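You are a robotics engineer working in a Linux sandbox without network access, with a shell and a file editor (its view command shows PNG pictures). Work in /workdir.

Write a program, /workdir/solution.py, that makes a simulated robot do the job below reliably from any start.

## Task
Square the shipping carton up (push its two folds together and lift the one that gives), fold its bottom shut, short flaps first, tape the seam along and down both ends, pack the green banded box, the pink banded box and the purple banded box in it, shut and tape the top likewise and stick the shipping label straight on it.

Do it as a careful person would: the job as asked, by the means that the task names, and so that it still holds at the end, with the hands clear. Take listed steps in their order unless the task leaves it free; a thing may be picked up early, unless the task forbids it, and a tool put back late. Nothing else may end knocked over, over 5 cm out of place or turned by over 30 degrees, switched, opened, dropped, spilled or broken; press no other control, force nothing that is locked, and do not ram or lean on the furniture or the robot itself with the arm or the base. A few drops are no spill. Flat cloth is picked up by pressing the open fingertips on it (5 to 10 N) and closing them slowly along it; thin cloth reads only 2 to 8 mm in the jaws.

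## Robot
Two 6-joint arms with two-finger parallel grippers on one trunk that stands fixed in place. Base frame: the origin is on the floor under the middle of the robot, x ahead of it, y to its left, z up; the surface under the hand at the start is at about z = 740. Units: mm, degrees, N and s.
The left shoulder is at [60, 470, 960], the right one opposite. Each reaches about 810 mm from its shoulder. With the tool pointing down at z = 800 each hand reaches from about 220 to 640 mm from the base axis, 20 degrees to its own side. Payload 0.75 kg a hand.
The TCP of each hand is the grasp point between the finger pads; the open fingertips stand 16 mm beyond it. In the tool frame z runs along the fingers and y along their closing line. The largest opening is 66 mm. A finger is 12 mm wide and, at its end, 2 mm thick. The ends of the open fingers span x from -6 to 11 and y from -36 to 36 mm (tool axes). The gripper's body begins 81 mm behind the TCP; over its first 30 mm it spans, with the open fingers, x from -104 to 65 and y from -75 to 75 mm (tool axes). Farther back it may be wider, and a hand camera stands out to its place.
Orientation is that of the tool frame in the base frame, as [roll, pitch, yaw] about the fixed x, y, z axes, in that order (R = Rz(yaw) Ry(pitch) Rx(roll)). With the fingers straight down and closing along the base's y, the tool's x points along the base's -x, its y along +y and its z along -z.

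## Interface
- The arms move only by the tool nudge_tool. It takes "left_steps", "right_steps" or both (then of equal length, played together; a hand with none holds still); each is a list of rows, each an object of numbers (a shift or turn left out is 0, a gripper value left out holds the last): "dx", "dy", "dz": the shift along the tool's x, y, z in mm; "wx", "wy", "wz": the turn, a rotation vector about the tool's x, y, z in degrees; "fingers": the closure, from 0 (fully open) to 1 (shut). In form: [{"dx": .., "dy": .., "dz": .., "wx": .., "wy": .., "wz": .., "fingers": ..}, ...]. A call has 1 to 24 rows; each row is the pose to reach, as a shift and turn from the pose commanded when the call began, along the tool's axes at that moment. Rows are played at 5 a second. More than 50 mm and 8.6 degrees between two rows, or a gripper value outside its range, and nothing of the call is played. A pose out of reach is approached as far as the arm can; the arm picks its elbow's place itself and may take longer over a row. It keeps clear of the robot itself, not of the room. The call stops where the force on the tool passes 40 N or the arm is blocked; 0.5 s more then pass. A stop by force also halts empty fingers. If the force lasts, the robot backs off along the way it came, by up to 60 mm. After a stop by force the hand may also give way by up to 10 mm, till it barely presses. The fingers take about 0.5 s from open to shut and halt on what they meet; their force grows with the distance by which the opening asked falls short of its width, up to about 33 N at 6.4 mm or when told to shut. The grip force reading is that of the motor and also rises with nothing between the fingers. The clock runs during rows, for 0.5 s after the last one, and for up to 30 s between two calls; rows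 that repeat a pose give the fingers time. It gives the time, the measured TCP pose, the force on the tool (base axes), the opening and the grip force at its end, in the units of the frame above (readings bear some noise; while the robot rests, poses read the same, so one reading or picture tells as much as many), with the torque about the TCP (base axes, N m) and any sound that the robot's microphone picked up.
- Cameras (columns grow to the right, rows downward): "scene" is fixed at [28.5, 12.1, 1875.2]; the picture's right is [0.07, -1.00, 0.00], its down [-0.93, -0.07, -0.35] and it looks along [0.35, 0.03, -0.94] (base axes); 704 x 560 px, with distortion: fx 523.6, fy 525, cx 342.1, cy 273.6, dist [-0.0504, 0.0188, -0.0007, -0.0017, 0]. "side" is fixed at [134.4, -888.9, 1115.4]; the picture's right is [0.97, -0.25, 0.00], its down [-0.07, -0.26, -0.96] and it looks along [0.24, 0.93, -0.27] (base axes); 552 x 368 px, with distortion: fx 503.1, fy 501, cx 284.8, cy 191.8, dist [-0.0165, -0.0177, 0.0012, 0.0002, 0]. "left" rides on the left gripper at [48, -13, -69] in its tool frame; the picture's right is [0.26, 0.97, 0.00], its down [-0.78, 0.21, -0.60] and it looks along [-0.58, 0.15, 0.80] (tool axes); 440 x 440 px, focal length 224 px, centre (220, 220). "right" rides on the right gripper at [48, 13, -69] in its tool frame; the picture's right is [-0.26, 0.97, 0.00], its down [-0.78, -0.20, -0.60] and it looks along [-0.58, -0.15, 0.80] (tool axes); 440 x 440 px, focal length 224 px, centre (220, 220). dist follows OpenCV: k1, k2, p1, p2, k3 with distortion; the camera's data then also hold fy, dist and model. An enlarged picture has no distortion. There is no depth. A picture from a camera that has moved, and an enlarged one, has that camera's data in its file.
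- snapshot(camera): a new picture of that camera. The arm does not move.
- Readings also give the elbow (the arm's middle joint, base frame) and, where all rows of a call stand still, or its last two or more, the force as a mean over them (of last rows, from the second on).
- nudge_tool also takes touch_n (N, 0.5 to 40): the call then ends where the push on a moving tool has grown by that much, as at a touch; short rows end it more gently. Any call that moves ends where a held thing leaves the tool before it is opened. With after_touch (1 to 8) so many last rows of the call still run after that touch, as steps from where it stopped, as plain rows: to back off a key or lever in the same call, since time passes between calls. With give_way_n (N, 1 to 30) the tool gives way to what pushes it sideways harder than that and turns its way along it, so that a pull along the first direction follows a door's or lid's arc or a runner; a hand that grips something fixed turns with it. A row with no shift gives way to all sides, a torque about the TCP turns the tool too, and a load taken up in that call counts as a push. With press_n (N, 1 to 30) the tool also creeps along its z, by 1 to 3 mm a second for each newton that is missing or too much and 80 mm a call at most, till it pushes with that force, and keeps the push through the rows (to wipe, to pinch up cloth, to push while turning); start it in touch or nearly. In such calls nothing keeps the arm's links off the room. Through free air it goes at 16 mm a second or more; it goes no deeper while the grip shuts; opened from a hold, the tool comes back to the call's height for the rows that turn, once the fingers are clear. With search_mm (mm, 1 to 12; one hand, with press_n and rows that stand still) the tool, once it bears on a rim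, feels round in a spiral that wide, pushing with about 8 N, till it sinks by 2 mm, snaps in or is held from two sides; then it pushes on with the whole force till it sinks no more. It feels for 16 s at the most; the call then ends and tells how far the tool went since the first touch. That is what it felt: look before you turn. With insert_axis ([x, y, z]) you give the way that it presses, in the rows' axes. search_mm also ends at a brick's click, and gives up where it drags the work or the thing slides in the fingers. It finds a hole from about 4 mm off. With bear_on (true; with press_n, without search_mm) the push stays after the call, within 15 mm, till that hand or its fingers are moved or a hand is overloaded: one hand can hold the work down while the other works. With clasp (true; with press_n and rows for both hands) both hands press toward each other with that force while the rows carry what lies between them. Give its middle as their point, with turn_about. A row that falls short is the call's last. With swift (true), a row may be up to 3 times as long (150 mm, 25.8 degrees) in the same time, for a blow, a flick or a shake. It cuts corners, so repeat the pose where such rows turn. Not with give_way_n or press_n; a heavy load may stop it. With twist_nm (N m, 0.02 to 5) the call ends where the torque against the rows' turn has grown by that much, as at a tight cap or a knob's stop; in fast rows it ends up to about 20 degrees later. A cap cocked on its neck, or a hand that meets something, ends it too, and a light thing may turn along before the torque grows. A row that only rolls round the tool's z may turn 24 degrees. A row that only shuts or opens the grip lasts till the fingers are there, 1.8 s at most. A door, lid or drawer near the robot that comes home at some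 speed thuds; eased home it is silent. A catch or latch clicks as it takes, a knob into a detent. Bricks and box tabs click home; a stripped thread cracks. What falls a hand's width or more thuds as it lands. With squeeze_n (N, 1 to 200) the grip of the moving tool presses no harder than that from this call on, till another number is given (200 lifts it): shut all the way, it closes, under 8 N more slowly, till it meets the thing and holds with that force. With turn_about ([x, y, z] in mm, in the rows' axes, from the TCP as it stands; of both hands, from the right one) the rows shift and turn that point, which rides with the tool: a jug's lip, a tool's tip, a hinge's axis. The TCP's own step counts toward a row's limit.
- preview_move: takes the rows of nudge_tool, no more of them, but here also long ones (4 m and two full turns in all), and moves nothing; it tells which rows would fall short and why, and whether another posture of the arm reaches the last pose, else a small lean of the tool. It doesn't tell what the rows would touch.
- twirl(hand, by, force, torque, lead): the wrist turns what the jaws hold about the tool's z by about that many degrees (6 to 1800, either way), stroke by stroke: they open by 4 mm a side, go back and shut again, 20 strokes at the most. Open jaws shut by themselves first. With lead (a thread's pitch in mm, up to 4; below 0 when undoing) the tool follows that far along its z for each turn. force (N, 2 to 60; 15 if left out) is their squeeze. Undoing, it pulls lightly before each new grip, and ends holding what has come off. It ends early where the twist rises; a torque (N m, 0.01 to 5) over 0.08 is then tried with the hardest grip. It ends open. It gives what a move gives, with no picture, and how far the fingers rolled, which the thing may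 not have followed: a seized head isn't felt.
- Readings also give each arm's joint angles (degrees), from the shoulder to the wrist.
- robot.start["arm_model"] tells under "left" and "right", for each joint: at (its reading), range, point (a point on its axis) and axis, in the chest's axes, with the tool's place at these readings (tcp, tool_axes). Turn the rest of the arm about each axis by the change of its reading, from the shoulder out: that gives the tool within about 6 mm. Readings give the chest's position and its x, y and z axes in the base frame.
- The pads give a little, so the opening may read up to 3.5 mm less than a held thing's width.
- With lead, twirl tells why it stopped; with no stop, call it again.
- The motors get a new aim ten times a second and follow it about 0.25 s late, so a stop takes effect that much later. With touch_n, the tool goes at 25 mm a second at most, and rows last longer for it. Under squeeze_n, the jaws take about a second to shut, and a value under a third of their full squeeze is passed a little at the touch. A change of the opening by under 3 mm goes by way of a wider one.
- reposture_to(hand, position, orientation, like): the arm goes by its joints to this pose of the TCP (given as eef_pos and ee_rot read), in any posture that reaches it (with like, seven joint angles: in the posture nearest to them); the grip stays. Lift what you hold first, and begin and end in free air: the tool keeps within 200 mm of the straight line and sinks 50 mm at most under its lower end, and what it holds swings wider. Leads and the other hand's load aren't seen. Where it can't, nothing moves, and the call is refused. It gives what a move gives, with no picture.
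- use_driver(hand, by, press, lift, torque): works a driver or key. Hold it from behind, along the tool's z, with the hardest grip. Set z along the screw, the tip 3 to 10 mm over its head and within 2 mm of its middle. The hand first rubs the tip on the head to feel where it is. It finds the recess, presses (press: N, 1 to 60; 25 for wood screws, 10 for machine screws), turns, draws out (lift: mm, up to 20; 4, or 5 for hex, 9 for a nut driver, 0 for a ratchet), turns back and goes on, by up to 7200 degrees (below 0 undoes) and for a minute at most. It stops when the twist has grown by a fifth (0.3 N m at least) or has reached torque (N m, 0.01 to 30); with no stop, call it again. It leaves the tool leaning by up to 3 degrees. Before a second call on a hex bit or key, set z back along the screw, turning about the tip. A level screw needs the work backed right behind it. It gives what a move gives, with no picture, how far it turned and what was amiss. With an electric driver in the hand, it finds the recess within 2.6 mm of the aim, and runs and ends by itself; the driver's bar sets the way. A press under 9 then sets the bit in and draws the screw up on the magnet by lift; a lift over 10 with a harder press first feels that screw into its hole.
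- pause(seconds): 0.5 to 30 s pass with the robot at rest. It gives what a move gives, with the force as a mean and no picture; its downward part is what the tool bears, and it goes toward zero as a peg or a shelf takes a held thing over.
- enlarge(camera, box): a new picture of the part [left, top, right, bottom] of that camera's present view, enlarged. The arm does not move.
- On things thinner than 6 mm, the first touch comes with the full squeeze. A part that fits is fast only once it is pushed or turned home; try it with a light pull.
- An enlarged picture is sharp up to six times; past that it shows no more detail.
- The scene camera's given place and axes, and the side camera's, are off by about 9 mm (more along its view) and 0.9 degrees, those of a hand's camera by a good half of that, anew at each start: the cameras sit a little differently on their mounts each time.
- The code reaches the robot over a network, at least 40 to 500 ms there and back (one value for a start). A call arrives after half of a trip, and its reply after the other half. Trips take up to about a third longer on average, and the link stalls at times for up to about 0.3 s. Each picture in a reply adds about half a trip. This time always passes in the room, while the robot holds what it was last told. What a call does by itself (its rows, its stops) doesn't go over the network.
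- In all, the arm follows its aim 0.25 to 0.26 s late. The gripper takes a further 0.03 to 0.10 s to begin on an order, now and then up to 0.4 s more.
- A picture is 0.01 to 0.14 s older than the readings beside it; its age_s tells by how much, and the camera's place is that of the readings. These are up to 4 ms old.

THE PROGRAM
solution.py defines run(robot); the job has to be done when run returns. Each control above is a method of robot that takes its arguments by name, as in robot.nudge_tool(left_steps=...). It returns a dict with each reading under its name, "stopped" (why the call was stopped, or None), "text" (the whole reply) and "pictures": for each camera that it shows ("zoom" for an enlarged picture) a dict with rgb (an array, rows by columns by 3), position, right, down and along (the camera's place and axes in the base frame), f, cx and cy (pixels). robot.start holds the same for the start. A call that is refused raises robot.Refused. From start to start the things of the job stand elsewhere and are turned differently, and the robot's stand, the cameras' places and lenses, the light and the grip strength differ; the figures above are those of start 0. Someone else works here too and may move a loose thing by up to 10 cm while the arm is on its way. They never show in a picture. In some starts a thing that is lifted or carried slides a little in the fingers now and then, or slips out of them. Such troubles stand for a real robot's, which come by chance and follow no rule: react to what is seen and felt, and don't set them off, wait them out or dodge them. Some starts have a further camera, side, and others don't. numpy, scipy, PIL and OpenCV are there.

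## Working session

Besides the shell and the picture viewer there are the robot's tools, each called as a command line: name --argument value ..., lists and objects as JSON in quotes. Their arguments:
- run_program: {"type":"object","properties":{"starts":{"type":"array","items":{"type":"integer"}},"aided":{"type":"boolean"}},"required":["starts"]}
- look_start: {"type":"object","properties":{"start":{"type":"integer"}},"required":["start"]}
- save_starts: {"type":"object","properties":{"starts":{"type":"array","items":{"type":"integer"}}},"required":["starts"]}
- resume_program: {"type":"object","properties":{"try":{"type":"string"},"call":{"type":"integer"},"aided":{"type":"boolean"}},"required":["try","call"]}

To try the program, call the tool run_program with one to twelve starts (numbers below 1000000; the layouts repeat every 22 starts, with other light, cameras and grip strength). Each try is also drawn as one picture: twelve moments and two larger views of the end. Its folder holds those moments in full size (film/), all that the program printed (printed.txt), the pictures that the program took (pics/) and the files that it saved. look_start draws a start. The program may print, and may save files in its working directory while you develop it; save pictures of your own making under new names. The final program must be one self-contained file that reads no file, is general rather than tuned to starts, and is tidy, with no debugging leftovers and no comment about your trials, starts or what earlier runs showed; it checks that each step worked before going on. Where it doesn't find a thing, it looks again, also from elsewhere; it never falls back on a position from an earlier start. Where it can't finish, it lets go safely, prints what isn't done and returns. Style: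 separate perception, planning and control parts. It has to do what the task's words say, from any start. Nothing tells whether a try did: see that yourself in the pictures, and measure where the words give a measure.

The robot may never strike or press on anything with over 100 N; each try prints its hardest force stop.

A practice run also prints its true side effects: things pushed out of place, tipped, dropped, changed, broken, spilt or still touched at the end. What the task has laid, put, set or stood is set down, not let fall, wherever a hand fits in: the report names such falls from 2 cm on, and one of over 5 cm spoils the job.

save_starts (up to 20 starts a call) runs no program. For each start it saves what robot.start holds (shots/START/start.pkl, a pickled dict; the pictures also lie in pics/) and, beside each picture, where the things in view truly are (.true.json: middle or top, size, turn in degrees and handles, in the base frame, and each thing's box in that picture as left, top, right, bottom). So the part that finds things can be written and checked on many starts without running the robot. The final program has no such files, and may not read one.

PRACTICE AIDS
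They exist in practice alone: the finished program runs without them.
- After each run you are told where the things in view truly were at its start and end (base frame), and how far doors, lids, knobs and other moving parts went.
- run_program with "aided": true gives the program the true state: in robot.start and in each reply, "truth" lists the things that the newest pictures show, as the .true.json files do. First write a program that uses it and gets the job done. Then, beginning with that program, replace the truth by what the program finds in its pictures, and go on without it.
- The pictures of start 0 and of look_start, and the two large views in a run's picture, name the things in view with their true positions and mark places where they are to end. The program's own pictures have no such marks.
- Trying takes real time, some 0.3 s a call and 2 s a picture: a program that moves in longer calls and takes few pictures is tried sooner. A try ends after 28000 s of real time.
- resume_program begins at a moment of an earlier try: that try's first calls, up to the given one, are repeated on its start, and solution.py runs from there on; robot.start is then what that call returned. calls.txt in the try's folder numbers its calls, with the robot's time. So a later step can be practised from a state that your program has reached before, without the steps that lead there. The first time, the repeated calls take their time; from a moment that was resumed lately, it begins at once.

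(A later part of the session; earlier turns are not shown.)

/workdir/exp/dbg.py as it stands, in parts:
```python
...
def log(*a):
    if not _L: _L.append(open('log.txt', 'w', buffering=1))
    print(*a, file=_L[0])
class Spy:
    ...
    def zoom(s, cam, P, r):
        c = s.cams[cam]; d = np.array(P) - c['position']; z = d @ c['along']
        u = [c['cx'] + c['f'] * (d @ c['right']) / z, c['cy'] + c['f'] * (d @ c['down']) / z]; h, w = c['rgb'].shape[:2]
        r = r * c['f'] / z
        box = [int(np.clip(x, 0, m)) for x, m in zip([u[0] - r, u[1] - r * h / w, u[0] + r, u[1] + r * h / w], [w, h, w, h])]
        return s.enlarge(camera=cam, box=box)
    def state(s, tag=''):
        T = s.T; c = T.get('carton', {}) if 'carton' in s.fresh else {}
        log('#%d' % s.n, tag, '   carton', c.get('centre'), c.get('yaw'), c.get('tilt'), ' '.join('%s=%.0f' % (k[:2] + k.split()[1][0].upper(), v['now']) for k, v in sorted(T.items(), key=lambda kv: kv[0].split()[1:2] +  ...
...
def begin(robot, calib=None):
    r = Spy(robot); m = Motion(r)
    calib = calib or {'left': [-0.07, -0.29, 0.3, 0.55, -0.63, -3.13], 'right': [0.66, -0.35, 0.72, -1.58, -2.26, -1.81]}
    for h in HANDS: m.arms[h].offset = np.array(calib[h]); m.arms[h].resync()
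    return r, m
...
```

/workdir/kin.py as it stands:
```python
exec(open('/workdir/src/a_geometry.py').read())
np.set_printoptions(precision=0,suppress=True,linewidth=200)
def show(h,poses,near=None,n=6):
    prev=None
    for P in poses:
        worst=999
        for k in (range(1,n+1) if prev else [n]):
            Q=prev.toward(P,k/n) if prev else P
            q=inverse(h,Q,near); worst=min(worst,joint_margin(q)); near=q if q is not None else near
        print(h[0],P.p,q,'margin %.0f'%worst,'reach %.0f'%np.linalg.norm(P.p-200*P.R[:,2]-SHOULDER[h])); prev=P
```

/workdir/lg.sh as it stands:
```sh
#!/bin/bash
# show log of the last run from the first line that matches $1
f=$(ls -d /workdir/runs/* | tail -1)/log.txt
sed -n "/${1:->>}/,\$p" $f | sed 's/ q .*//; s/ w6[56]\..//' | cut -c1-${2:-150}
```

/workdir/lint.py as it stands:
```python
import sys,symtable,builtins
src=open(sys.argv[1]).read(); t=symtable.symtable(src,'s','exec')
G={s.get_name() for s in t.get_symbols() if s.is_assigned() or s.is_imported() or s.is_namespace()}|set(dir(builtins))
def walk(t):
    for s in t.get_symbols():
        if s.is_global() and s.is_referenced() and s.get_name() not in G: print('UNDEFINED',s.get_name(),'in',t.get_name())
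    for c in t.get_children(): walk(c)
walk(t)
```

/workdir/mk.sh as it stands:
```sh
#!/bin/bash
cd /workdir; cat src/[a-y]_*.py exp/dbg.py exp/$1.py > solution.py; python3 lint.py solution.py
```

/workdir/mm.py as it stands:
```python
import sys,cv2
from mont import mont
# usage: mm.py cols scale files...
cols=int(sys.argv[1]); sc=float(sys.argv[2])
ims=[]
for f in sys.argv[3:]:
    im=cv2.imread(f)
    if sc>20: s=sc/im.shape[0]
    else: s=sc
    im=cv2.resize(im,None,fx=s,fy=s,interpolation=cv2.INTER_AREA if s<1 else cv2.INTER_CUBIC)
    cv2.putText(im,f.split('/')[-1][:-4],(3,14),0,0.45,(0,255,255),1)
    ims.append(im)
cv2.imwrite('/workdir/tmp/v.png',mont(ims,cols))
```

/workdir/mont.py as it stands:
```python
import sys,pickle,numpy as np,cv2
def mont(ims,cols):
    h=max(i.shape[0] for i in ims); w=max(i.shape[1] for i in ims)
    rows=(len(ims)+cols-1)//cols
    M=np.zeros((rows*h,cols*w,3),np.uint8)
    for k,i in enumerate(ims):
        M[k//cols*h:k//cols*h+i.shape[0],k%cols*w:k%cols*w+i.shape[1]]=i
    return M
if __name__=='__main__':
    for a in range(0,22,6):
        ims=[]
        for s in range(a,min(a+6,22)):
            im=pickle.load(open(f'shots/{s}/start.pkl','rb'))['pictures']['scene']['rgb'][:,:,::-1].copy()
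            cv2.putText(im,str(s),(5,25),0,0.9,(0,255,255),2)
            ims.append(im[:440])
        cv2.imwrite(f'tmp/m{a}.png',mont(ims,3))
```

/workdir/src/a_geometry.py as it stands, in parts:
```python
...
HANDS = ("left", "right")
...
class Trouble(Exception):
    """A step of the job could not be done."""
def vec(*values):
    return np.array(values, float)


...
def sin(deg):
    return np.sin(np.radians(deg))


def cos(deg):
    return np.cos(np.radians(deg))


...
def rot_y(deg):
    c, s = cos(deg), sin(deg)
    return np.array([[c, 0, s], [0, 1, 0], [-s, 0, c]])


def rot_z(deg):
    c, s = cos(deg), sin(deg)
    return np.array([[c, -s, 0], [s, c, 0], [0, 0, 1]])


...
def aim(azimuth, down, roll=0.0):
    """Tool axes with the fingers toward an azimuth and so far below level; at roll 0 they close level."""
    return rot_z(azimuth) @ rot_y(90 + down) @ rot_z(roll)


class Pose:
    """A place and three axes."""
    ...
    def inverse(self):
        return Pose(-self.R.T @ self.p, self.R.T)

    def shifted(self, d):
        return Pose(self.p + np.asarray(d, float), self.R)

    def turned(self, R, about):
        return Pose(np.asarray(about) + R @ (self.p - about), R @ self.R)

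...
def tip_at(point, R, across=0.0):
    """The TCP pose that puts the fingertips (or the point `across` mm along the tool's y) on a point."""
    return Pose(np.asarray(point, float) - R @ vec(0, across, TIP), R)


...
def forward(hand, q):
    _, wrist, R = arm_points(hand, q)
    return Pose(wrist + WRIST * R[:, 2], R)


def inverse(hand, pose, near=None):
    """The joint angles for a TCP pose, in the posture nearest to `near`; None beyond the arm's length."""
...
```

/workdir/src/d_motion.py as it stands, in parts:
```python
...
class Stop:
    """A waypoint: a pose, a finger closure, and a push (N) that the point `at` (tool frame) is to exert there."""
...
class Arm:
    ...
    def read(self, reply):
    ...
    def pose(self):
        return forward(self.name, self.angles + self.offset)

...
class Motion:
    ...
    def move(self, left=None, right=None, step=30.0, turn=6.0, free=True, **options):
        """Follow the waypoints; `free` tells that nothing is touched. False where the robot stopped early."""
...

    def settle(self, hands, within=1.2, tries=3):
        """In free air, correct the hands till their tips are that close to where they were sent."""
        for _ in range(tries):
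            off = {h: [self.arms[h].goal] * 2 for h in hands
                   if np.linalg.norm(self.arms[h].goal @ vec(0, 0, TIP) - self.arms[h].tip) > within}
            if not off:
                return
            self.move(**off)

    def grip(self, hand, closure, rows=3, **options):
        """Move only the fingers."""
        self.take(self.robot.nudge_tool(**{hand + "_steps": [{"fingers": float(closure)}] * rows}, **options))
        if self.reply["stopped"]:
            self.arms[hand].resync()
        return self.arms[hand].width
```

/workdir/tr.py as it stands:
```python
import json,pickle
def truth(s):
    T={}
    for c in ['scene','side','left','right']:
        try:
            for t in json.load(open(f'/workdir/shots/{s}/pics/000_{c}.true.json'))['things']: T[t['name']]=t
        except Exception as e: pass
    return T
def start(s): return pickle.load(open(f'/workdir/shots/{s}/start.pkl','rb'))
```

```bash
cd /workdir && R=runs/021_start14/pics; python3 mm.py 3 400 $R/011_zoom.png $R/012_right.png $R/017_zoom.png $R/018_right.png $R/021_zoom.png $R/022_right.png; ./lg.sh '#' 170 | head -40; python3 -c "
from tr import *
import json
for s in (0,14,9):
  for k,t in truth(s).items():
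    if 'gun' in k or 'tape' in k or 'label' in k or 'board' in k or 'goal' in k: print(s,json.dumps(t))
"
```

```text
  #1 t4 l tip 380 200 950 err -1.1 2.1 -3.2 r0.8 F -1 1 3 w0.0
  #1 t4 r tip 357 -297 952 err -1.8 1.5 -0.8 r0.8 F 10 5 1
  #2 t6 l tip 380 200 770 err 2.7 1.1 1.7 r0.4 F 1 -1 3 w0.0
  #2 t6 r tip 357 -297 812 err -0.2 1.6 -0.5 r0.4 F 2 1 5
  #3 t6 l tip 380 200 770 err 1.2 -0.2 0.1 r0.5 F 2 0 4 w0.0
  #3 t6 r tip 357 -297 812 err -0.8 0.0 -1.2 r0.4 F -8 -4 0
  #4 t8 l tip 380 200 770 err 0.2 -0.9 -0.1 r0.1 F 1 0 3 w0.0
  #4 t8 r tip 357 -297 812 err -0.7 1.7 0.1 r0.3 F 9 4 -4
  #5 t9 r tip 357 -297 812 err -0.9 1.5 0.4 r0.5 F 9 5 -5
  #6 t10 r tip 357 -297 752 err 0.8 0.9 0.8 r0.4 F 2 2 4
>> w 21.5
  #8 t13 r tip 357 -297 792 err -2.3 -2.1 -3.3 r0.6 F 1 0 -11 w21.9
>> lifted roller [ 550.9 -316.4  810. ] gun [-57.4  19.3   4.1] 4.0 11 []
#10     carton [378.0, 113.0, 742.0] -90.0 0 baB=0 frB=0 leB=0 riB=-0 baT=0 frT=0 leT=0 baW=178 leW=2 riW=2
  #11 t16 r tip 357 -237 1032 err 0.1 -6.4 -2.0 r0.8 F -7 -6 -10 w21.5
  #12 t21 r tip 480 23 1027 err -4.0 2.8 -10.5 r2.3 F -2 0 0 w21.9
  #13 t22 l tip 380 200 749 err -1.8 0.3 2.5 r0.4 F -7 5 19 w0.0
>> up roller [471.8  -2.1 819.6] gun [-47.3  10.8  52.3] 84.0 138 []
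#15     carton [378.0, 113.0, 742.0] -90.0 0 baB=0 frB=0 leB=0 baT=0 frT=0 leT=0 baW=178 leW=2
  #16 t24 r tip 480 23 972 err -2.7 2.2 -1.4 r0.8 F 2 2 0 w21.8
  #17 t25 r tip 480 23 960 err -2.2 2.0 -6.3 r0.9 F -1 -1 1 w21.8
>> touch roller [476.2  -0.1 757. ] gun [-47.9  11.4  49.3] 82.0 137 []
#19     carton [378.0, 113.0, 742.0] -90.0 0 frB=0 leB=0 baT=0 frT=0 leT=0 baW=178 leW=2 riW=2
  #20 t28 r tip 420 23 960 err -2.0 1.0 -14.0 r1.6 F 14 9 -14 w21.8
>> drag roller [414.3  -3.1 749.5] gun [-48.7  11.4  49.9] 83.0 136 []
#22     carton [378.0, 113.0, 742.0] -90.0 0 baB=0 frB=0 leB=0 baT=0 frT=0 leT=0 baW=178 leW=2 riW=2
  #23 t32 r tip 340 23 960 err -2.5 0.1 -11.4 r1.3 F 9 9 -14 w21.8
>> drag2 roller [335.2  -3.5 752.1] gun [-47.5  11.8  50.7] 82.0 136 []
#25     carton [379.0, 112.0, 742.0] -90.0 0 baB=0 frB=0 leB=0 riB=-0 frT=0 leT=0 baW=178 leW=2 riW=2
  #26 t36 r tip 419 23 935 err -1.9 0.2 2.1 r1.1 F -10 -7 1 w21.8
>> (320, 764, -20) roller [321.4  -0.9 764.4] gun [-51.8  10.8  49. ] 108.0 133 []
#28     carton [379.0, 112.0, 742.0] -90.0 0 baB=0 frB=0 leB=0 baT=0 frT=0 leT=0 baW=178 leW=2 riW=2
  #29 t38 r tip 440 23 903 err -3.1 2.0 1.9 r1.7 F -10 -7 2 w21.8
>> (300, 764, -35) roller [301.1   1.2 762. ] gun [-53.2  12.   49.1] 119.0 127 []
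#31     carton [379.0, 112.0, 742.0] -90.0 0 baB=0 frB=0 leB=0 baT=0 frT=0 leT=0 baW=178 leW=2 riW=2
  #32 t40 r tip 448 23 884 err -3.2 4.0 1.9 r2.1 F -10 -6 2 w21.8
>> (290, 766, -43) roller [291.2   2.4 762.5] gun [-54.2  12.7  48.3] 123.0 123 []
#34     carton [379.0, 112.0, 742.0] -90.0 0 baB=0 frB=0 leB=0 baT=0 frT=0 leT=0 baW=178 leW=2 riW=2
  #35 t41 r tip 459 23 867 err 4.5 1.5 11.4 r2.0 F -9 -7 6 w21.8
>> (285, 775, -52) roller [292.    4.1 781.2] gun [-54.9  13.4  47.4] 127.0 118 []
0 {"name": "shipping label", "centre": [406.0, -404.0, 821.0], "size": [76.0, 114.0, 0.0], "yaw": -88.0, "tilt": 0, "foot_top_z": [820.0, 822.0], "box": [0, 251, 21, 280]}
14 {"name": "shipping label", "centre": [413.0, -417.0, 821.0], "size": [76.0, 114.0, 0.0], "yaw": -90.0, "tilt": 0, "foot_top_z": [820.0, 822.0], "box": [0, 214, 25, 250]}
14 {"name": "goods board", "centre": [418.0, 461.0, 743.0], "size": [190.0, 300.0, 6.0], "yaw": 83.0, "tilt": 0, "foot_top_z": [740.0, 746.0], "box": [428, 143, 440, 168]}
9 {"name": "shipping label", "centre": [413.0, -417.0, 821.0], "size": [76.0, 114.0, 0.0], "yaw": -90.0, "tilt": 0, "foot_top_z": [820.0, 822.0], "box": [0, 208, 49, 261]}
```

View /workdir/tmp/v.png

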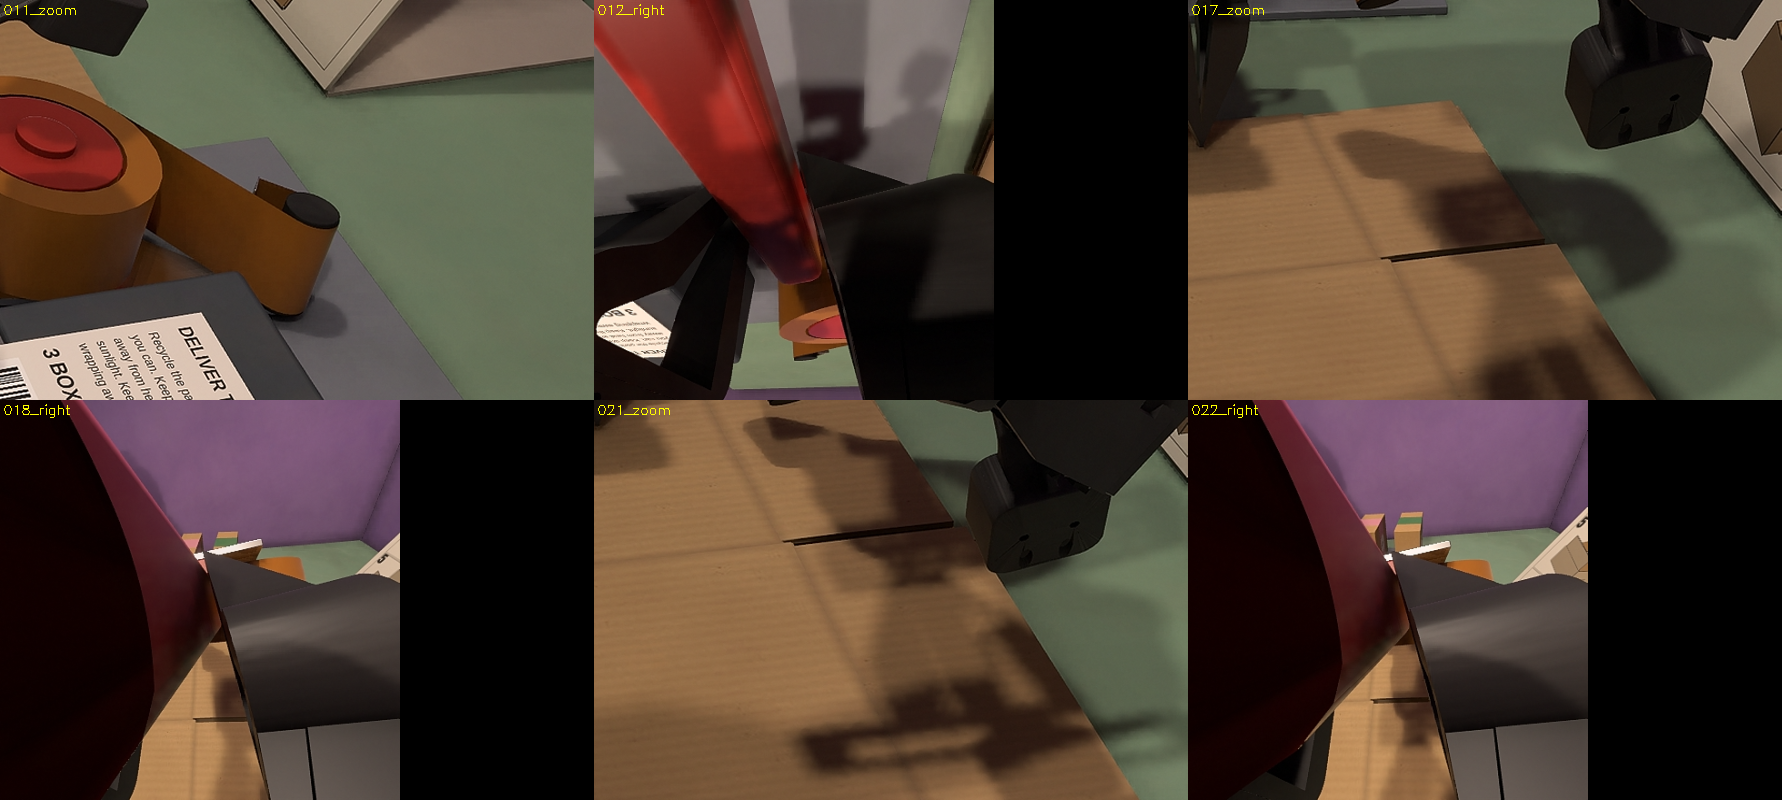

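```bash
cd /workdir && cat tr.py; ls shots/14 shots/14/pics; grep -l "gun" shots/*/pics/*.true.json | wc -l; grep -h -o '"name": "[a-z ]*gun[^}]*}' shots/*/pics/*.true.json | head -30; grep -i -m3 gun runs/021_start14/printed.txt
```

```text
import json,pickle
def truth(s):
    T={}
    for c in ['scene','side','left','right']:
        try:
            for t in json.load(open(f'/workdir/shots/{s}/pics/000_{c}.true.json'))['things']: T[t['name']]=t
        except Exception as e: pass
    return T
def start(s): return pickle.load(open(f'/workdir/shots/{s}/start.pkl','rb'))
shots/14:
pics
start.pkl

shots/14/pics:
000_left.json
000_left.png
000_left.true.json
000_right.json
000_right.png
000_right.true.json
000_scene.json
000_scene.png
000_scene.true.json
000_side.json
000_side.png
000_side.true.json
52
"name": "red tape gun", "centre": [511.0, -275.0, 775.0], "size": [307.0, 125.0, 58.0], "yaw": 5.0, "tilt": 0, "foot_top_z": [746.0, 804.0], "handles": [[420.0, -300.0, 775.0]]}
"name": "red tape gun", "centre": [511.0, -275.0, 775.0], "size": [307.0, 125.0, 58.0], "yaw": 5.0, "tilt": 0, "foot_top_z": [746.0, 804.0], "handles": [[420.0, -300.0, 775.0]], "box": [26, 150, 156, 275]}
"name": "red tape gun", "centre": [511.0, -275.0, 775.0], "size": [307.0, 125.0, 58.0], "yaw": 5.0, "tilt": 0, "foot_top_z": [746.0, 804.0], "handles": [[420.0, -300.0, 775.0]], "box": [457, 239, 516, 366]}
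"name": "red tape gun", "centre": [511.0, -275.0, 775.0], "size": [307.0, 125.0, 58.0], "yaw": 5.0, "tilt": 0, "foot_top_z": [746.0, 804.0], "handles": [[420.0, -300.0, 775.0]], "box": [246, 251, 435, 320]}
"name": "red tape gun", "centre": [378.0, -266.0, 775.0], "size": [307.0, 125.0, 58.0], "yaw": 18.0, "tilt": 0, "foot_top_z": [746.0, 804.0], "handles": [[294.0, -311.0, 775.0]]}
"name": "red tape gun", "centre": [378.0, -266.0, 775.0], "size": [307.0, 125.0, 58.0], "yaw": 18.0, "tilt": 0, "foot_top_z": [746.0, 804.0], "handles": [[294.0, -311.0, 775.0]], "box": [0, 170, 123, 298]}
"name": "red tape gun", "centre": [378.0, -266.0, 775.0], "size": [307.0, 125.0, 58.0], "yaw": 18.0, "tilt": 0, "foot_top_z": [746.0, 804.0], "handles": [[294.0, -311.0, 775.0]], "box": [457, 175, 539, 292]}
"name": "red tape gun", "centre": [378.0, -266.0, 775.0], "size": [307.0, 125.0, 58.0], "yaw": 18.0, "tilt": 0, "foot_top_z": [746.0, 804.0], "handles": [[294.0, -311.0, 775.0]], "box": [190, 266, 356, 336]}
"name": "red tape gun", "centre": [418.0, -280.0, 775.0], "size": [307.0, 125.0, 58.0], "yaw": 4.0, "tilt": 0, "foot_top_z": [746.0, 804.0], "handles": [[326.0, -303.0, 775.0]]}
"name": "red tape gun", "centre": [418.0, -280.0, 775.0], "size": [307.0, 125.0, 58.0], "yaw": 4.0, "tilt": 0, "foot_top_z": [746.0, 804.0], "handles": [[326.0, -303.0, 775.0]], "box": [14, 150, 149, 243]}
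"name": "red tape gun", "centre": [418.0, -280.0, 775.0], "size": [307.0, 125.0, 58.0], "yaw": 4.0, "tilt": 0, "foot_top_z": [746.0, 804.0], "handles": [[326.0, -303.0, 775.0]], "box": [448, 244, 502, 365]}
"name": "red tape gun", "centre": [418.0, -280.0, 775.0], "size": [307.0, 125.0, 58.0], "yaw": 4.0, "tilt": 0, "foot_top_z": [746.0, 804.0], "handles": [[326.0, -303.0, 775.0]], "box": [377, 252, 439, 328]}
"name": "red tape gun", "centre": [403.0, -260.0, 775.0], "size": [307.0, 125.0, 58.0], "yaw": -1.0, "tilt": 0, "foot_top_z": [746.0, 804.0], "handles": [[309.0, -276.0, 775.0]]}
"name": "red tape gun", "centre": [403.0, -260.0, 775.0], "size": [307.0, 125.0, 58.0], "yaw": -1.0, "tilt": 0, "foot_top_z": [746.0, 804.0], "handles": [[309.0, -276.0, 775.0]], "box": [48, 111, 166, 247]}
"name": "red tape gun", "centre": [403.0, -260.0, 775.0], "size": [307.0, 125.0, 58.0], "yaw": -1.0, "tilt": 0, "foot_top_z": [746.0, 804.0], "handles": [[309.0, -276.0, 775.0]], "box": [468, 172, 528, 298]}
"name": "red tape gun", "centre": [403.0, -260.0, 775.0], "size": [307.0, 125.0, 58.0], "yaw": -1.0, "tilt": 0, "foot_top_z": [746.0, 804.0], "handles": [[309.0, -276.0, 775.0]], "box": [324, 241, 427, 297]}
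"name": "red tape gun", "centre": [409.0, -279.0, 775.0], "size": [307.0, 125.0, 58.0], "yaw": 5.0, "tilt": 0, "foot_top_z": [746.0, 804.0], "handles": [[317.0, -305.0, 775.0]]}
"name": "red tape gun", "centre": [409.0, -279.0, 775.0], "size": [307.0, 125.0, 58.0], "yaw": 5.0, "tilt": 0, "foot_top_z": [746.0, 804.0], "handles": [[317.0, -305.0, 775.0]], "box": [35, 133, 162, 280]}
"name": "red tape gun", "centre": [409.0, -279.0, 775.0], "size": [307.0, 125.0, 58.0], "yaw": 5.0, "tilt": 0, "foot_top_z": [746.0, 804.0], "handles": [[317.0, -305.0, 775.0]], "box": [455, 182, 527, 306]}
"name": "red tape gun", "centre": [409.0, -279.0, 775.0], "size": [307.0, 125.0, 58.0], "yaw": 5.0, "tilt": 0, "foot_top_z": [746.0, 804.0], "handles": [[317.0, -305.0, 775.0]], "box": [258, 249, 429, 319]}
"name": "red tape gun", "centre": [411.0, -275.0, 775.0], "size": [307.0, 125.0, 58.0], "yaw": 5.0, "tilt": 0, "foot_top_z": [746.0, 804.0], "handles": [[320.0, -300.0, 775.0]]}
"name": "red tape gun", "centre": [411.0, -275.0, 775.0], "size": [307.0, 125.0, 58.0], "yaw": 5.0, "tilt": 0, "foot_top_z": [746.0, 804.0], "handles": [[320.0, -300.0, 775.0]], "box": [0, 105, 135, 259]}
"name": "red tape gun", "centre": [411.0, -275.0, 775.0], "size": [307.0, 125.0, 58.0], "yaw": 5.0, "tilt": 0, "foot_top_z": [746.0, 804.0], "handles": [[320.0, -300.0, 775.0]], "box": [440, 303, 514, 398]}
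"name": "red tape gun", "centre": [411.0, -275.0, 775.0], "size": [307.0, 125.0, 58.0], "yaw": 5.0, "tilt": 0, "foot_top_z": [746.0, 804.0], "handles": [[320.0, -300.0, 775.0]], "box": [340, 238, 404, 274]}
"name": "tape gun board", "centre": [424.0, -330.0, 743.0], "size": [290.0, 350.0, 6.0], "yaw": -96.0, "tilt": 0, "foot_top_z": [740.0, 746.0]}
"name": "red tape gun", "centre": [416.0, -256.0, 775.0], "size": [307.0, 125.0, 58.0], "yaw": -1.0, "tilt": 0, "foot_top_z": [746.0, 804.0], "handles": [[322.0, -271.0, 775.0]]}
"name": "tape gun board", "centre": [424.0, -330.0, 743.0], "size": [290.0, 350.0, 6.0], "yaw": -96.0, "tilt": 0, "foot_top_z": [740.0, 746.0], "box": [204, 0, 440, 197]}
"name": "red tape gun", "centre": [416.0, -256.0, 775.0], "size": [307.0, 125.0, 58.0], "yaw": -1.0, "tilt": 0, "foot_top_z": [746.0, 804.0], "handles": [[322.0, -271.0, 775.0]], "box": [331, 0, 440, 168]}
"name": "tape gun board", "centre": [424.0, -330.0, 743.0], "size": [290.0, 350.0, 6.0], "yaw": -96.0, "tilt": 0, "foot_top_z": [740.0, 746.0], "box": [414, 143, 566, 302]}
"name": "red tape gun", "centre": [416.0, -256.0, 775.0], "size": [307.0, 125.0, 58.0], "yaw": -1.0, "tilt": 0, "foot_top_z": [746.0, 804.0], "handles": [[322.0, -271.0, 775.0]], "box": [426, 152, 491, 293]}
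```

```bash
cd /workdir && python3 -c "
from tr import *
for s in range(22):
    T=truth(s); g=T.get('red tape gun'); c=T.get('shipping carton'); l=T.get('shipping label'); b=T.get('goods board')
    f=lambda t:(*map(int,t['centre'][:2]),int(t['yaw'])) if t else None
    print(s,'gun',f(g),'carton',f(c),'label',f(l),'goods',f(T.get('pink banded box')),f(T.get('green banded box')),f(T.get('purple banded box')), 'side' in start(s)['pictures'])
"
```

```text
0 gun None carton (338, 125, -53) label (406, -404, -88) goods (567, 441, -111) (474, 477, -113) (660, 405, -109) True
1 gun (511, -275, 5) carton (478, 113, -90) label (513, -417, -90) goods (496, 440, -105) (400, 465, -107) (593, 414, -103) True
2 gun (416, -256, -1) carton (350, 129, -85) label (402, -398, -96) goods (408, 444, -14) (384, 347, -16) (432, 541, -12) True
3 gun (413, -260, -2) carton (418, 101, -97) label (397, -402, -97) goods (472, 394, 105) (569, 420, 103) (376, 368, 107) True
4 gun None carton (349, 123, -84) label (415, -408, -94) goods (464, 466, 72) (559, 435, 70) (369, 496, 74) True
5 gun (393, -263, 7) carton (441, 99, -87) label (399, -405, -88) goods (486, 435, -63) (397, 390, -65) (575, 480, -61) True
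6 gun (445, -257, 5) carton (469, 134, -87) label (448, -399, -90) goods (443, 465, -54) (362, 407, -56) (525, 523, -52) True
7 gun None carton None label (399, -411, -96) goods (581, 447, -8) (567, 348, -10) (596, 546, -6) True
8 gun (400, -267, 4) carton (378, 106, -77) label (400, -409, -91) goods (356, 431, 170) (373, 530, 168) (338, 333, 172) True
9 gun None carton (378, 113, -90) label (413, -417, -90) goods (443, 434, 175) (452, 533, 173) (434, 334, 177) True
10 gun (378, -266, 18) carton None label (412, -404, -77) goods (491, 460, 112) (584, 498, 110) (399, 422, 114) True
11 gun None carton (438, 74, -87) label (413, -422, -88) goods (506, 438, 59) (592, 386, 57) (420, 489, 61) True
12 gun (418, -280, 4) carton (444, 110, -97) label (417, -422, -91) goods (481, 446, -151) (432, 533, -153) (530, 358, -149) True
13 gun (403, -260, -1) carton None label (390, -401, -96) goods (468, 452, 149) (519, 539, 147) (417, 366, 151) True
14 gun None carton (378, 113, -90) label (413, -417, -90) goods (418, 461, 83) (517, 448, 81) (319, 473, 85) True
15 gun None carton (378, 113, -90) label (413, -417, -90) goods (507, 415, -12) (487, 317, -14) (527, 513, -10) True
16 gun None carton (441, 123, -87) label (454, -413, -92) goods (529, 458, 111) (622, 494, 109) (436, 422, 113) True
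17 gun None carton (361, 95, -85) label (413, -406, -86) goods (491, 410, -170) (473, 508, -172) (509, 311, -168) True
18 gun (409, -279, 5) carton (370, 98, -74) label (411, -421, -90) goods (560, 382, -98) (460, 396, -100) (659, 369, -96) True
19 gun (411, -275, 5) carton (378, 113, -90) label (413, -417, -90) goods (566, 457, -23) (526, 365, -25) (606, 549, -21) True
20 gun (397, -268, 19) carton (412, 102, -80) label (433, -405, -76) goods (466, 363, 85) (566, 355, 83) (366, 372, 87) True
21 gun (413, -263, 3) carton None label (410, -405, -92) goods (531, 459, 113) (623, 498, 111) (439, 419, 115) True
```

```bash
cd /workdir && cat > tmp/k1.py <<'E'
exec(open('/workdir/kin.py').read())
RO=vec(138,-52,775)
def gun_at(p,az,lean):
    t=vec(cos(az),sin(az),0); xg=-(sin(lean)*t+cos(lean)*Z); zg=np.cross(Z,t); R=np.c_[xg,np.cross(zg,xg),zg]
    return Pose(np.array(p,float)-R@RO,R)
for th,roll in ((45,180),(60,180),(55,0)):
    H=Pose([-48,-17.5,772],aim(0,th,roll)); print(th,roll)
    for g in ((378,-266,18),(411,-275,5),(511,-275,5),(403,-260,-2)):
        P=Pose([*g[:2],0],rot_z(g[2]))@H
        show('right',[P]); 
    for az,c in ((150,(380,20)),(165,(380,0))):
      t=vec(cos(az),sin(az),0); c=vec(*c,953); print('az',az)
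      show('right',[gun_at(c+t*s+Z*z,az,l)@H for s,z,l in ((-133,-55,-5),(-120,13,10),(120,13,30),(133,-55,45))])
E
python3 tmp/k1.py
```

```text
45 180
r [ 338. -297.  772.] [  42.   23.  153. -154.   41.   -2.] margin 21 reach 198
r [ 365. -297.  772.] [  45.   24.  146. -133.   38.  -10.] margin 32 reach 234
r [ 465. -297.  772.] [  31.   29.  129. -136.   27.  -21.] margin 39 reach 313
r [ 354. -276.  772.] [  52.   25.  141. -113.   39.  -17.] margin 37 reach 255
az 150
r [ 540.  -69. 1080.] [ 33.  30.  54.  26.  58. -31.] margin 40 reach 565
r [ 487.  -38. 1155.] [ 44.  24.  50.   5.  61. -21.] margin 41 reach 572
r [ 223.  114. 1144.] [ 86.  32.  42. -41.  73.  14.] margin 38 reach 585
r [ 174.  143. 1054.] [ 95.  41.  48. -58.  73.  24.] margin 29 reach 576
az 165
r [ 558.  -45. 1080.] None margin -180 reach 611
r [ 498.  -29. 1155.] [ 39.  33.  35.  19.  70. -39.] margin -180 reach 593
r [ 204.   50. 1144.] [ 84.   9.  78. -35.  53.   8.] margin 48 reach 507
r [ 149.   65. 1054.] [ 96.  15.  90. -64.  53.  33.] margin 55 reach 469
60 180
r [ 338. -297.  772.] [  38.   16.  146. -138.   15.  -24.] margin 32 reach 232
r [ 365. -297.  772.] [  39.   19.  140. -104.   17.  -45.] margin 38 reach 263
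r [ 465. -297.  772.] [ 28.  27. 121. -72.  12. -88.] margin 43 reach 347
r [ 354. -276.  772.] [ 45.  20. 137. -85.  22. -52.] margin 41 reach 278
az 150
r [ 540.  -69. 1080.] [ 32.  23.  73.  47.  38. -52.] margin 47 reach 520
r [ 487.  -38. 1155.] [ 42.  15.  71.  19.  35. -33.] margin 49 reach 526
r [ 223.  114. 1144.] [ 86.  20.  68. -53.  49.  28.] margin 50 reach 534
r [ 174.  143. 1054.] [ 94.  31.  71. -73.  54.  41.] margin 39 reach 526
az 165
r [ 558.  -45. 1080.] [ 29.  37.  50.  51.  57. -58.] margin 33 reach 572
r [ 498.  -29. 1155.] [ 36.  23.  60.  39.  49. -57.] margin 36 reach 553
r [ 204.   50. 1144.] [ 82.   2.  93. -45.  30.  17.] margin 55 reach 458
r [ 149.   65. 1054.] [ 94.  10. 103. -86.  38.  53.] margin 60 reach 420
55 0
r [ 338. -297.  772.] [  39.   18.  149. -148.   23.  168.] margin 7 reach 219
r [ 365. -297.  772.] [  41.   20.  142. -120.   23.  152.] margin 23 reach 252
r [ 465. -297.  772.] [  29.   27.  124. -106.   14.  127.] margin 43 reach 334
r [ 354. -276.  772.] [ 48.  21. 139. -99.  26. 144.] margin 31 reach 269
az 150
r [ 540.  -69. 1080.] [ 32.  25.  68.  38.  44. 137.] margin 38 reach 534
r [ 487.  -38. 1155.] [ 42.  17.  65.  13.  43. 152.] margin 23 reach 541
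r [ 223.  114. 1144.] [ 86.  23.  61. -48.  56. 203.] margin -28 reach 551
r [ 174.  143. 1054.] [ 94.  34.  64. -67.  60. 215.] margin -40 reach 542
az 165
r [ 558.  -45. 1080.] [ 30.  40.  42.  44.  63. 129.] margin 30 reach 584
r [ 498.  -29. 1155.] [ 37.  25.  53.  31.  55. 130.] margin 33 reach 566
r [ 204.   50. 1144.] [ 83.   4.  88. -41.  38. 193.] margin -18 reach 474
r [ 149.   65. 1054.] [ 95.  12.  99. -77.  42. 225.] margin -50 reach 436
```

```bash
cd /workdir
python3 - <<'E'
import re
p='/workdir/src/d_motion.py'; s=open(p).read()
s=s.replace('''    def settle(self, hands''','''    def sweep(self, hand, pose, count=8):
        """Waypoints on which the joints go evenly to a pose, with the wrist bent its usual way."""
        start, end = self.arms[hand].goal_angles, inverse(hand, pose)
        if end is None:
            raise Trouble("the %s arm cannot reach %s" % (hand, np.round(pose.p)))
        return [forward(hand, start + (end - start) * (k + 1) / count) for k in range(count)]

    def settle(self, hands''')
open(p,'w').write(s)
E
cat > exp/e9.py <<'E'
RO=vec(138,-52,775)
def gun_at(p,az,lean):
    t=vec(cos(az),sin(az),0); xg=-(sin(lean)*t+cos(lean)*Z); zg=np.cross(Z,t); R=np.c_[xg,np.cross(zg,xg),zg]
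    return Pose(np.array(p,float)-R@RO,R)
def run(robot):
    r,m=begin(robot)
    G=Pose([411,-275,0],rot_z(5)); H=Pose([-50,-17.5,771],aim(0,48,180)); g=G@H; RT=H.inverse()@RO
    RL=aim(-90,70)
    m.move(left=Stop(tip_at([380,200,950],RL),1))
    m.move(right=[Stop(p,0.3) for p in m.sweep('right',g.shifted([0,0,150]))],turn=8)
    m.move(left=tip_at([380,200,770],RL),right=g.shifted([0,0,60]));m.settle(HANDS)
    m.move(right=g,step=10); m.grip('right',1); log('>> w',m.right.width)
    m.move(right=g.shifted([0,0,40]),step=10)
    def look(tag,P=None,rad=130):
        P=m.right.pose@RT if P is None else P
        r.zoom('side',P,rad); g=r.T.get('red tape gun',{}); log('>>',tag,'roller',m.right.pose@RT,'gun',H@(m.right.pose.inverse()@vec(*g.get('centre',[0,0,0])))-[0,0,775],g.get('yaw'),g.get('tilt'),[v for k,v in r.T.items() if 'tape' in k and 'gun' not in k]); r.state()
    look('lifted',g.p,200)
    m.move(right=g.shifted([0,0,130]))
    look('lifted',g.p+[0,0,100],200)
    m.move(right=m.sweep('right',gun_at([480,0,860],180,10)@H),turn=6)
    m.move(left=Stop(tip_at([380,200,749],RL),push=(0,0,-6)),step=8,free=False)
    look('up')
    m.move(right=gun_at([480,0,785],180,10)@H,step=10); m.settle(['right'])
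    P=lambda x,z,l,f=0: Stop(gun_at([x,0,z],180,l)@H,push=(0,0,-f),at=RT)
    m.move(right=P(480,765,10,4),step=4,free=False); look('touch',rad=70)
    m.move(right=P(420,765,10,4),step=6,free=False); look('drag',rad=90)
    m.move(right=P(340,765,10,4),step=6,free=False); look('drag2')
    for x,z,l in ((320,765,-20),(300,765,-35),(290,770,-43)):
        m.move(right=P(x,z,l),step=6,turn=3,free=False); look((x,z,l),rad=90)
    m.move(right=P(270,860,-10),step=10,free=False); look('away',[330,0,800]); r.zoom('scene',[350,0,750],200)
E
./mk.sh e9
```

```text
(no output)
```

run_program --starts '[14]' --aided true

```text
start 14: the program ran to its end; ended at 53 s after 34 calls; force stops 0; side effects: tape gun is still touched; parcel left is still touched; picture: runs/022_start14/film.png
truly, at the start (base frame, mm): shipping carton middle [378.0, 113.0, 742.0], turned -90.0 degrees; green banded box middle [517.0, 448.0, 800.0], turned 81.0 degrees; shipping carton inside top [319.0, 113.0, 826.0], turned -90.0 degrees; pink banded box middle [418.0, 461.0, 800.0], turned 83.0 degrees; purple banded box middle [319.0, 473.0, 800.0], turned 85.0 degrees; shipping label middle [413.0, -417.0, 821.0], turned -90.0 degrees; shipping carton back bottom flap middle [271.0, -52.0, 751.0], turned to 0.0 degrees (shut 90.0, open 0.0); shipping carton back wall middle [378.0, -52.0, 751.0], turned to 178.0 degrees (shut 90.0, open 0.0); shipping carton right bottom flap middle [275.0, -90.0, 745.0], turned to -0.0 degrees (shut 90.0, open 0.0); shipping carton front bottom flap middle [271.0, 113.0, 742.0], turned to 0.0 degrees (shut 90.0, open 0.0); goods board middle [418.0, 461.0, 743.0], turned 83.0 degrees; shipping carton left bottom flap middle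 [275.0, 151.0, 749.0], turned to 0.0 degrees (shut 90.0, open 0.0); shipping carton right wall middle [378.0, -90.0, 745.0], turned to 2.0 degrees (shut 90.0, open 0.0); shipping carton left wall middle [378.0, 150.0, 749.0], turned to 2.0 degrees (shut 90.0, open 0.0); shipping carton back top flap middle [485.0, -52.0, 751.0], turned to 0.0 degrees (shut 90.0, open 0.0); shipping carton front top flap middle [485.0, 113.0, 742.0], turned to 0.0 degrees (shut 90.0, open 0.0)
truly, at the end (base frame, mm): shipping carton middle [379.0, 111.0, 742.0], turned -90.0 degrees; green banded box middle [517.0, 448.0, 800.0], turned 81.0 degrees; shipping carton inside top [321.0, 112.0, 826.0], turned -90.0 degrees; pink banded box middle [418.0, 461.0, 800.0], turned 83.0 degrees; purple banded box middle [319.0, 473.0, 800.0], turned 85.0 degrees; shipping label middle [413.0, -417.0, 821.0], turned -90.0 degrees; shipping carton left wall middle [380.0, 149.0, 748.0], turned to 2.0 degrees (shut 90.0, open 0.0); red tape gun middle [343.0, 8.0, 979.0], turned 136.0 degrees; shipping carton left top flap middle [482.0, 148.0, 748.0], turned to 0.0 degrees (shut 90.0, open 0.0); shipping carton left bottom flap middle [277.0, 150.0, 748.0], turned to 0.0 degrees (shut 90.0, open 0.0); shipping carton front top flap middle [486.0, 111.0, 742.0], turned to 0.0 degrees (shut 90.0, open 0.0); shipping carton front bottom flap middle [273.0, 112.0, 742.0], turned to 0.1 degrees (shut 90.0, open 0.0); shipping carton back wall middle [378.0, -54.0, 751.0], turned to 178.0 degrees (shut 90.0, open 0.0); goods board middle [418.0, 461.0, 743.0], turned 83.0 degrees; shipping carton back top flap middle [485.0, -54.0, 751.0], turned to 0.4 degrees (shut 90.0, open 0.0); shipping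 carton back bottom flap middle [272.0, -53.0, 751.0], turned to 0.4 degrees (shut 90.0, open 0.0)
truly, parts that move: shipping carton back bottom flap turns from 90 (shut) to 0 (open) degrees: 0 at the start, 0 to 0.4 on the way, 0.4 at the end; shipping carton back wall turns from 90 (shut) to 0 (open) degrees: 178 at the start, 178 to 178 on the way, 178 at the end; shipping carton right bottom flap turns from 90 (shut) to 0 (open) degrees: -0 at the start, -0 to -0 on the way, -0 at the end; shipping carton front bottom flap turns from 90 (shut) to 0 (open) degrees: 0 at the start, 0 to 0.1 on the way, 0.1 at the end; shipping carton left bottom flap turns from 90 (shut) to 0 (open) degrees: 0 at the start, 0 to 0 on the way, 0 at the end; shipping carton right wall turns from 90 (shut) to 0 (open) degrees: 2 at the start, 2 to 2 on the way, 2 at the end; shipping carton left wall turns from 90 (shut) to 0 (open) degrees: 2 at the start, 2 to 2 on the way, 2 at the end; shipping carton back top flap turns from 90 (shut) to 0 (open) degrees: 0 at the start, 0 to 0.5 on the way, 0.4 at the end
```

```bash
cd /workdir && ./lg.sh '>>' 150 | grep -v carton; R=runs/022_start14/pics; python3 mm.py 4 290 $(ls $R/*zoom.png | head -12)
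```

```text
>> w 21.7
  #10 t20 r tip 373 -296 799 err -2.3 -0.8 -4.5 r1.3 F 4 7 -13 w21.8
>> lifted roller [ 551.1 -312.2  808.9] gun [ 0.9  2.9 -6.9] 5.0 10 []
  #12 t21 r tip 373 -296 889 err -4.3 -2.0 -6.0 r1.2 F 1 0 -11 w21.8
>> lifted roller [ 549.  -316.8  895.6] gun [ 0.2  2.  -6.1] 4.0 11 []
  #14 t27 r tip 483 16 1041 err -5.2 0.4 -3.6 r1.9 F -16 -12 -9 w21.8
  #15 t28 l tip 380 200 749 err 1.7 -1.3 2.7 r0.4 F -5 4 14 w0.0
>> up roller [469.1   0.1 856.7] gun [  1.9  -5.6 -10.4] 53.0 100 []
  #17 t31 r tip 483 16 966 err -2.1 -0.3 -0.3 r0.8 F 3 0 0 w21.8
  #18 t32 r tip 483 16 966 err 0.6 -1.6 -2.2 r0.5 F -10 -9 -4 w21.8
  #19 t33 r tip 483 16 966 err 0.3 1.0 0.1 r0.6 F -9 -8 -3 w21.8
  #20 t34 r tip 483 16 946 err 0.7 0.1 5.6 r0.8 F 4 4 9 w21.8
>> touch roller [480.5   2.5 770.4] gun [  1.5  -5.3 -10.5] 49.0 101 []
  #22 t37 r tip 423 16 946 err 4.4 -2.6 5.6 r1.3 F 11 9 2 w21.8
>> drag roller [428.4  -1.4 770.5] gun [  1.   -5.7 -11.4] 45.0 101 []
  #24 t40 r tip 343 16 946 err 3.2 -1.7 5.3 r0.9 F 9 9 1 w21.8
>> drag2 roller [345.6  -0.5 770.2] gun [  0.6  -5.1 -12.5] 46.0 101 []
  #26 t44 r tip 413 16 920 err 3.4 -0.5 7.5 r1.1 F -11 -8 0 w21.8
>> (320, 765, -20) roller [323.6   2.7 772.2] gun [ 4.4 -5.3 -9.9] 150.0 100 []
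  #28 t46 r tip 430 16 890 err 4.2 -1.1 5.7 r1.3 F -8 -7 2 w21.8
>> (300, 765, -35) roller [302.1   1.4 772.5] gun [ 6.6 -4.1 -9.7] 162.0 98 []
  #30 t48 r tip 436 16 876 err 4.3 0.3 10.0 r1.3 F -15 -11 5 w21.8
>> (290, 770, -43) roller [295.4   3.3 778. ] gun [ 7.6 -3.7 -8.8] 164.0 98 []
  #32 t52 r tip 335 16 1029 err 3.3 -2.6 -5.4 r0.6 F 10 10 -5 w21.8
>> away roller [274.3  -3.8 854.3] gun [  3.5  -5.2 -10.9] 136.0 99 []
```

View /workdir/tmp/v.png

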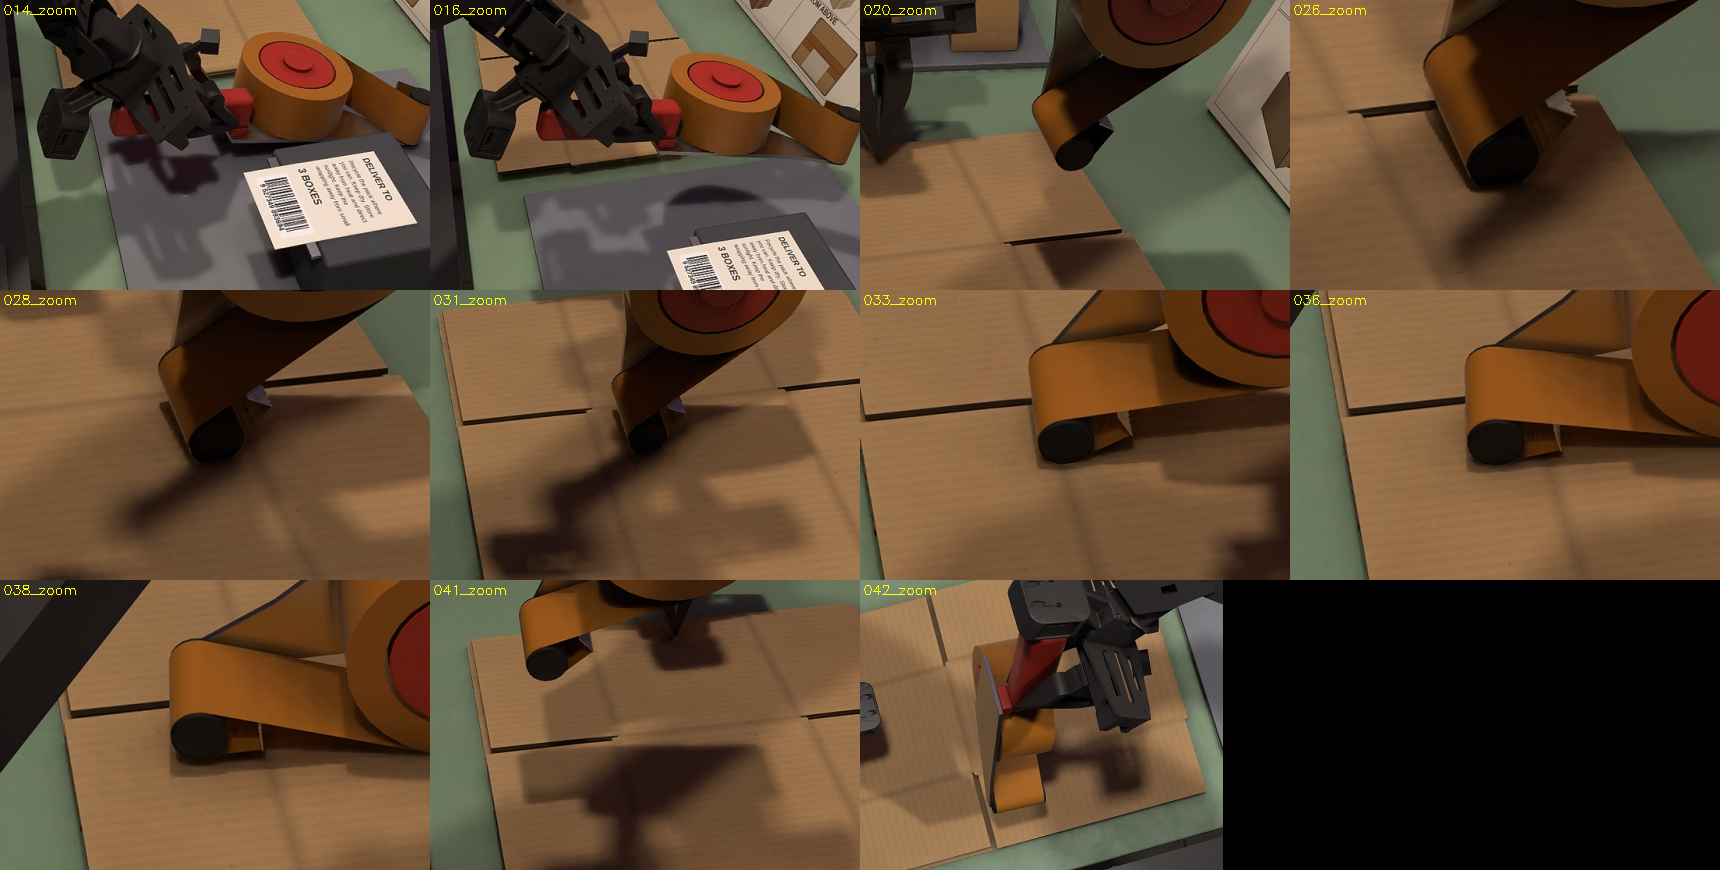

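```bash
cd /workdir && python3 - <<'E'
p='/workdir/exp/e9.py'; s=open(p).read()
s=s.replace("g=G@H; RT=H.inverse()@RO","g=G@H; H=H.turned(rot_y(-11),vec(-42,0,765)); RT=H.inverse()@RO")
s=s.replace("    look('lifted',g.p,200)\n","").replace("    look('lifted',g.p+[0,0,100],200)\n","")
open(p,'w').write(s)
E
./mk.sh e9
```

```text
(no output)
```

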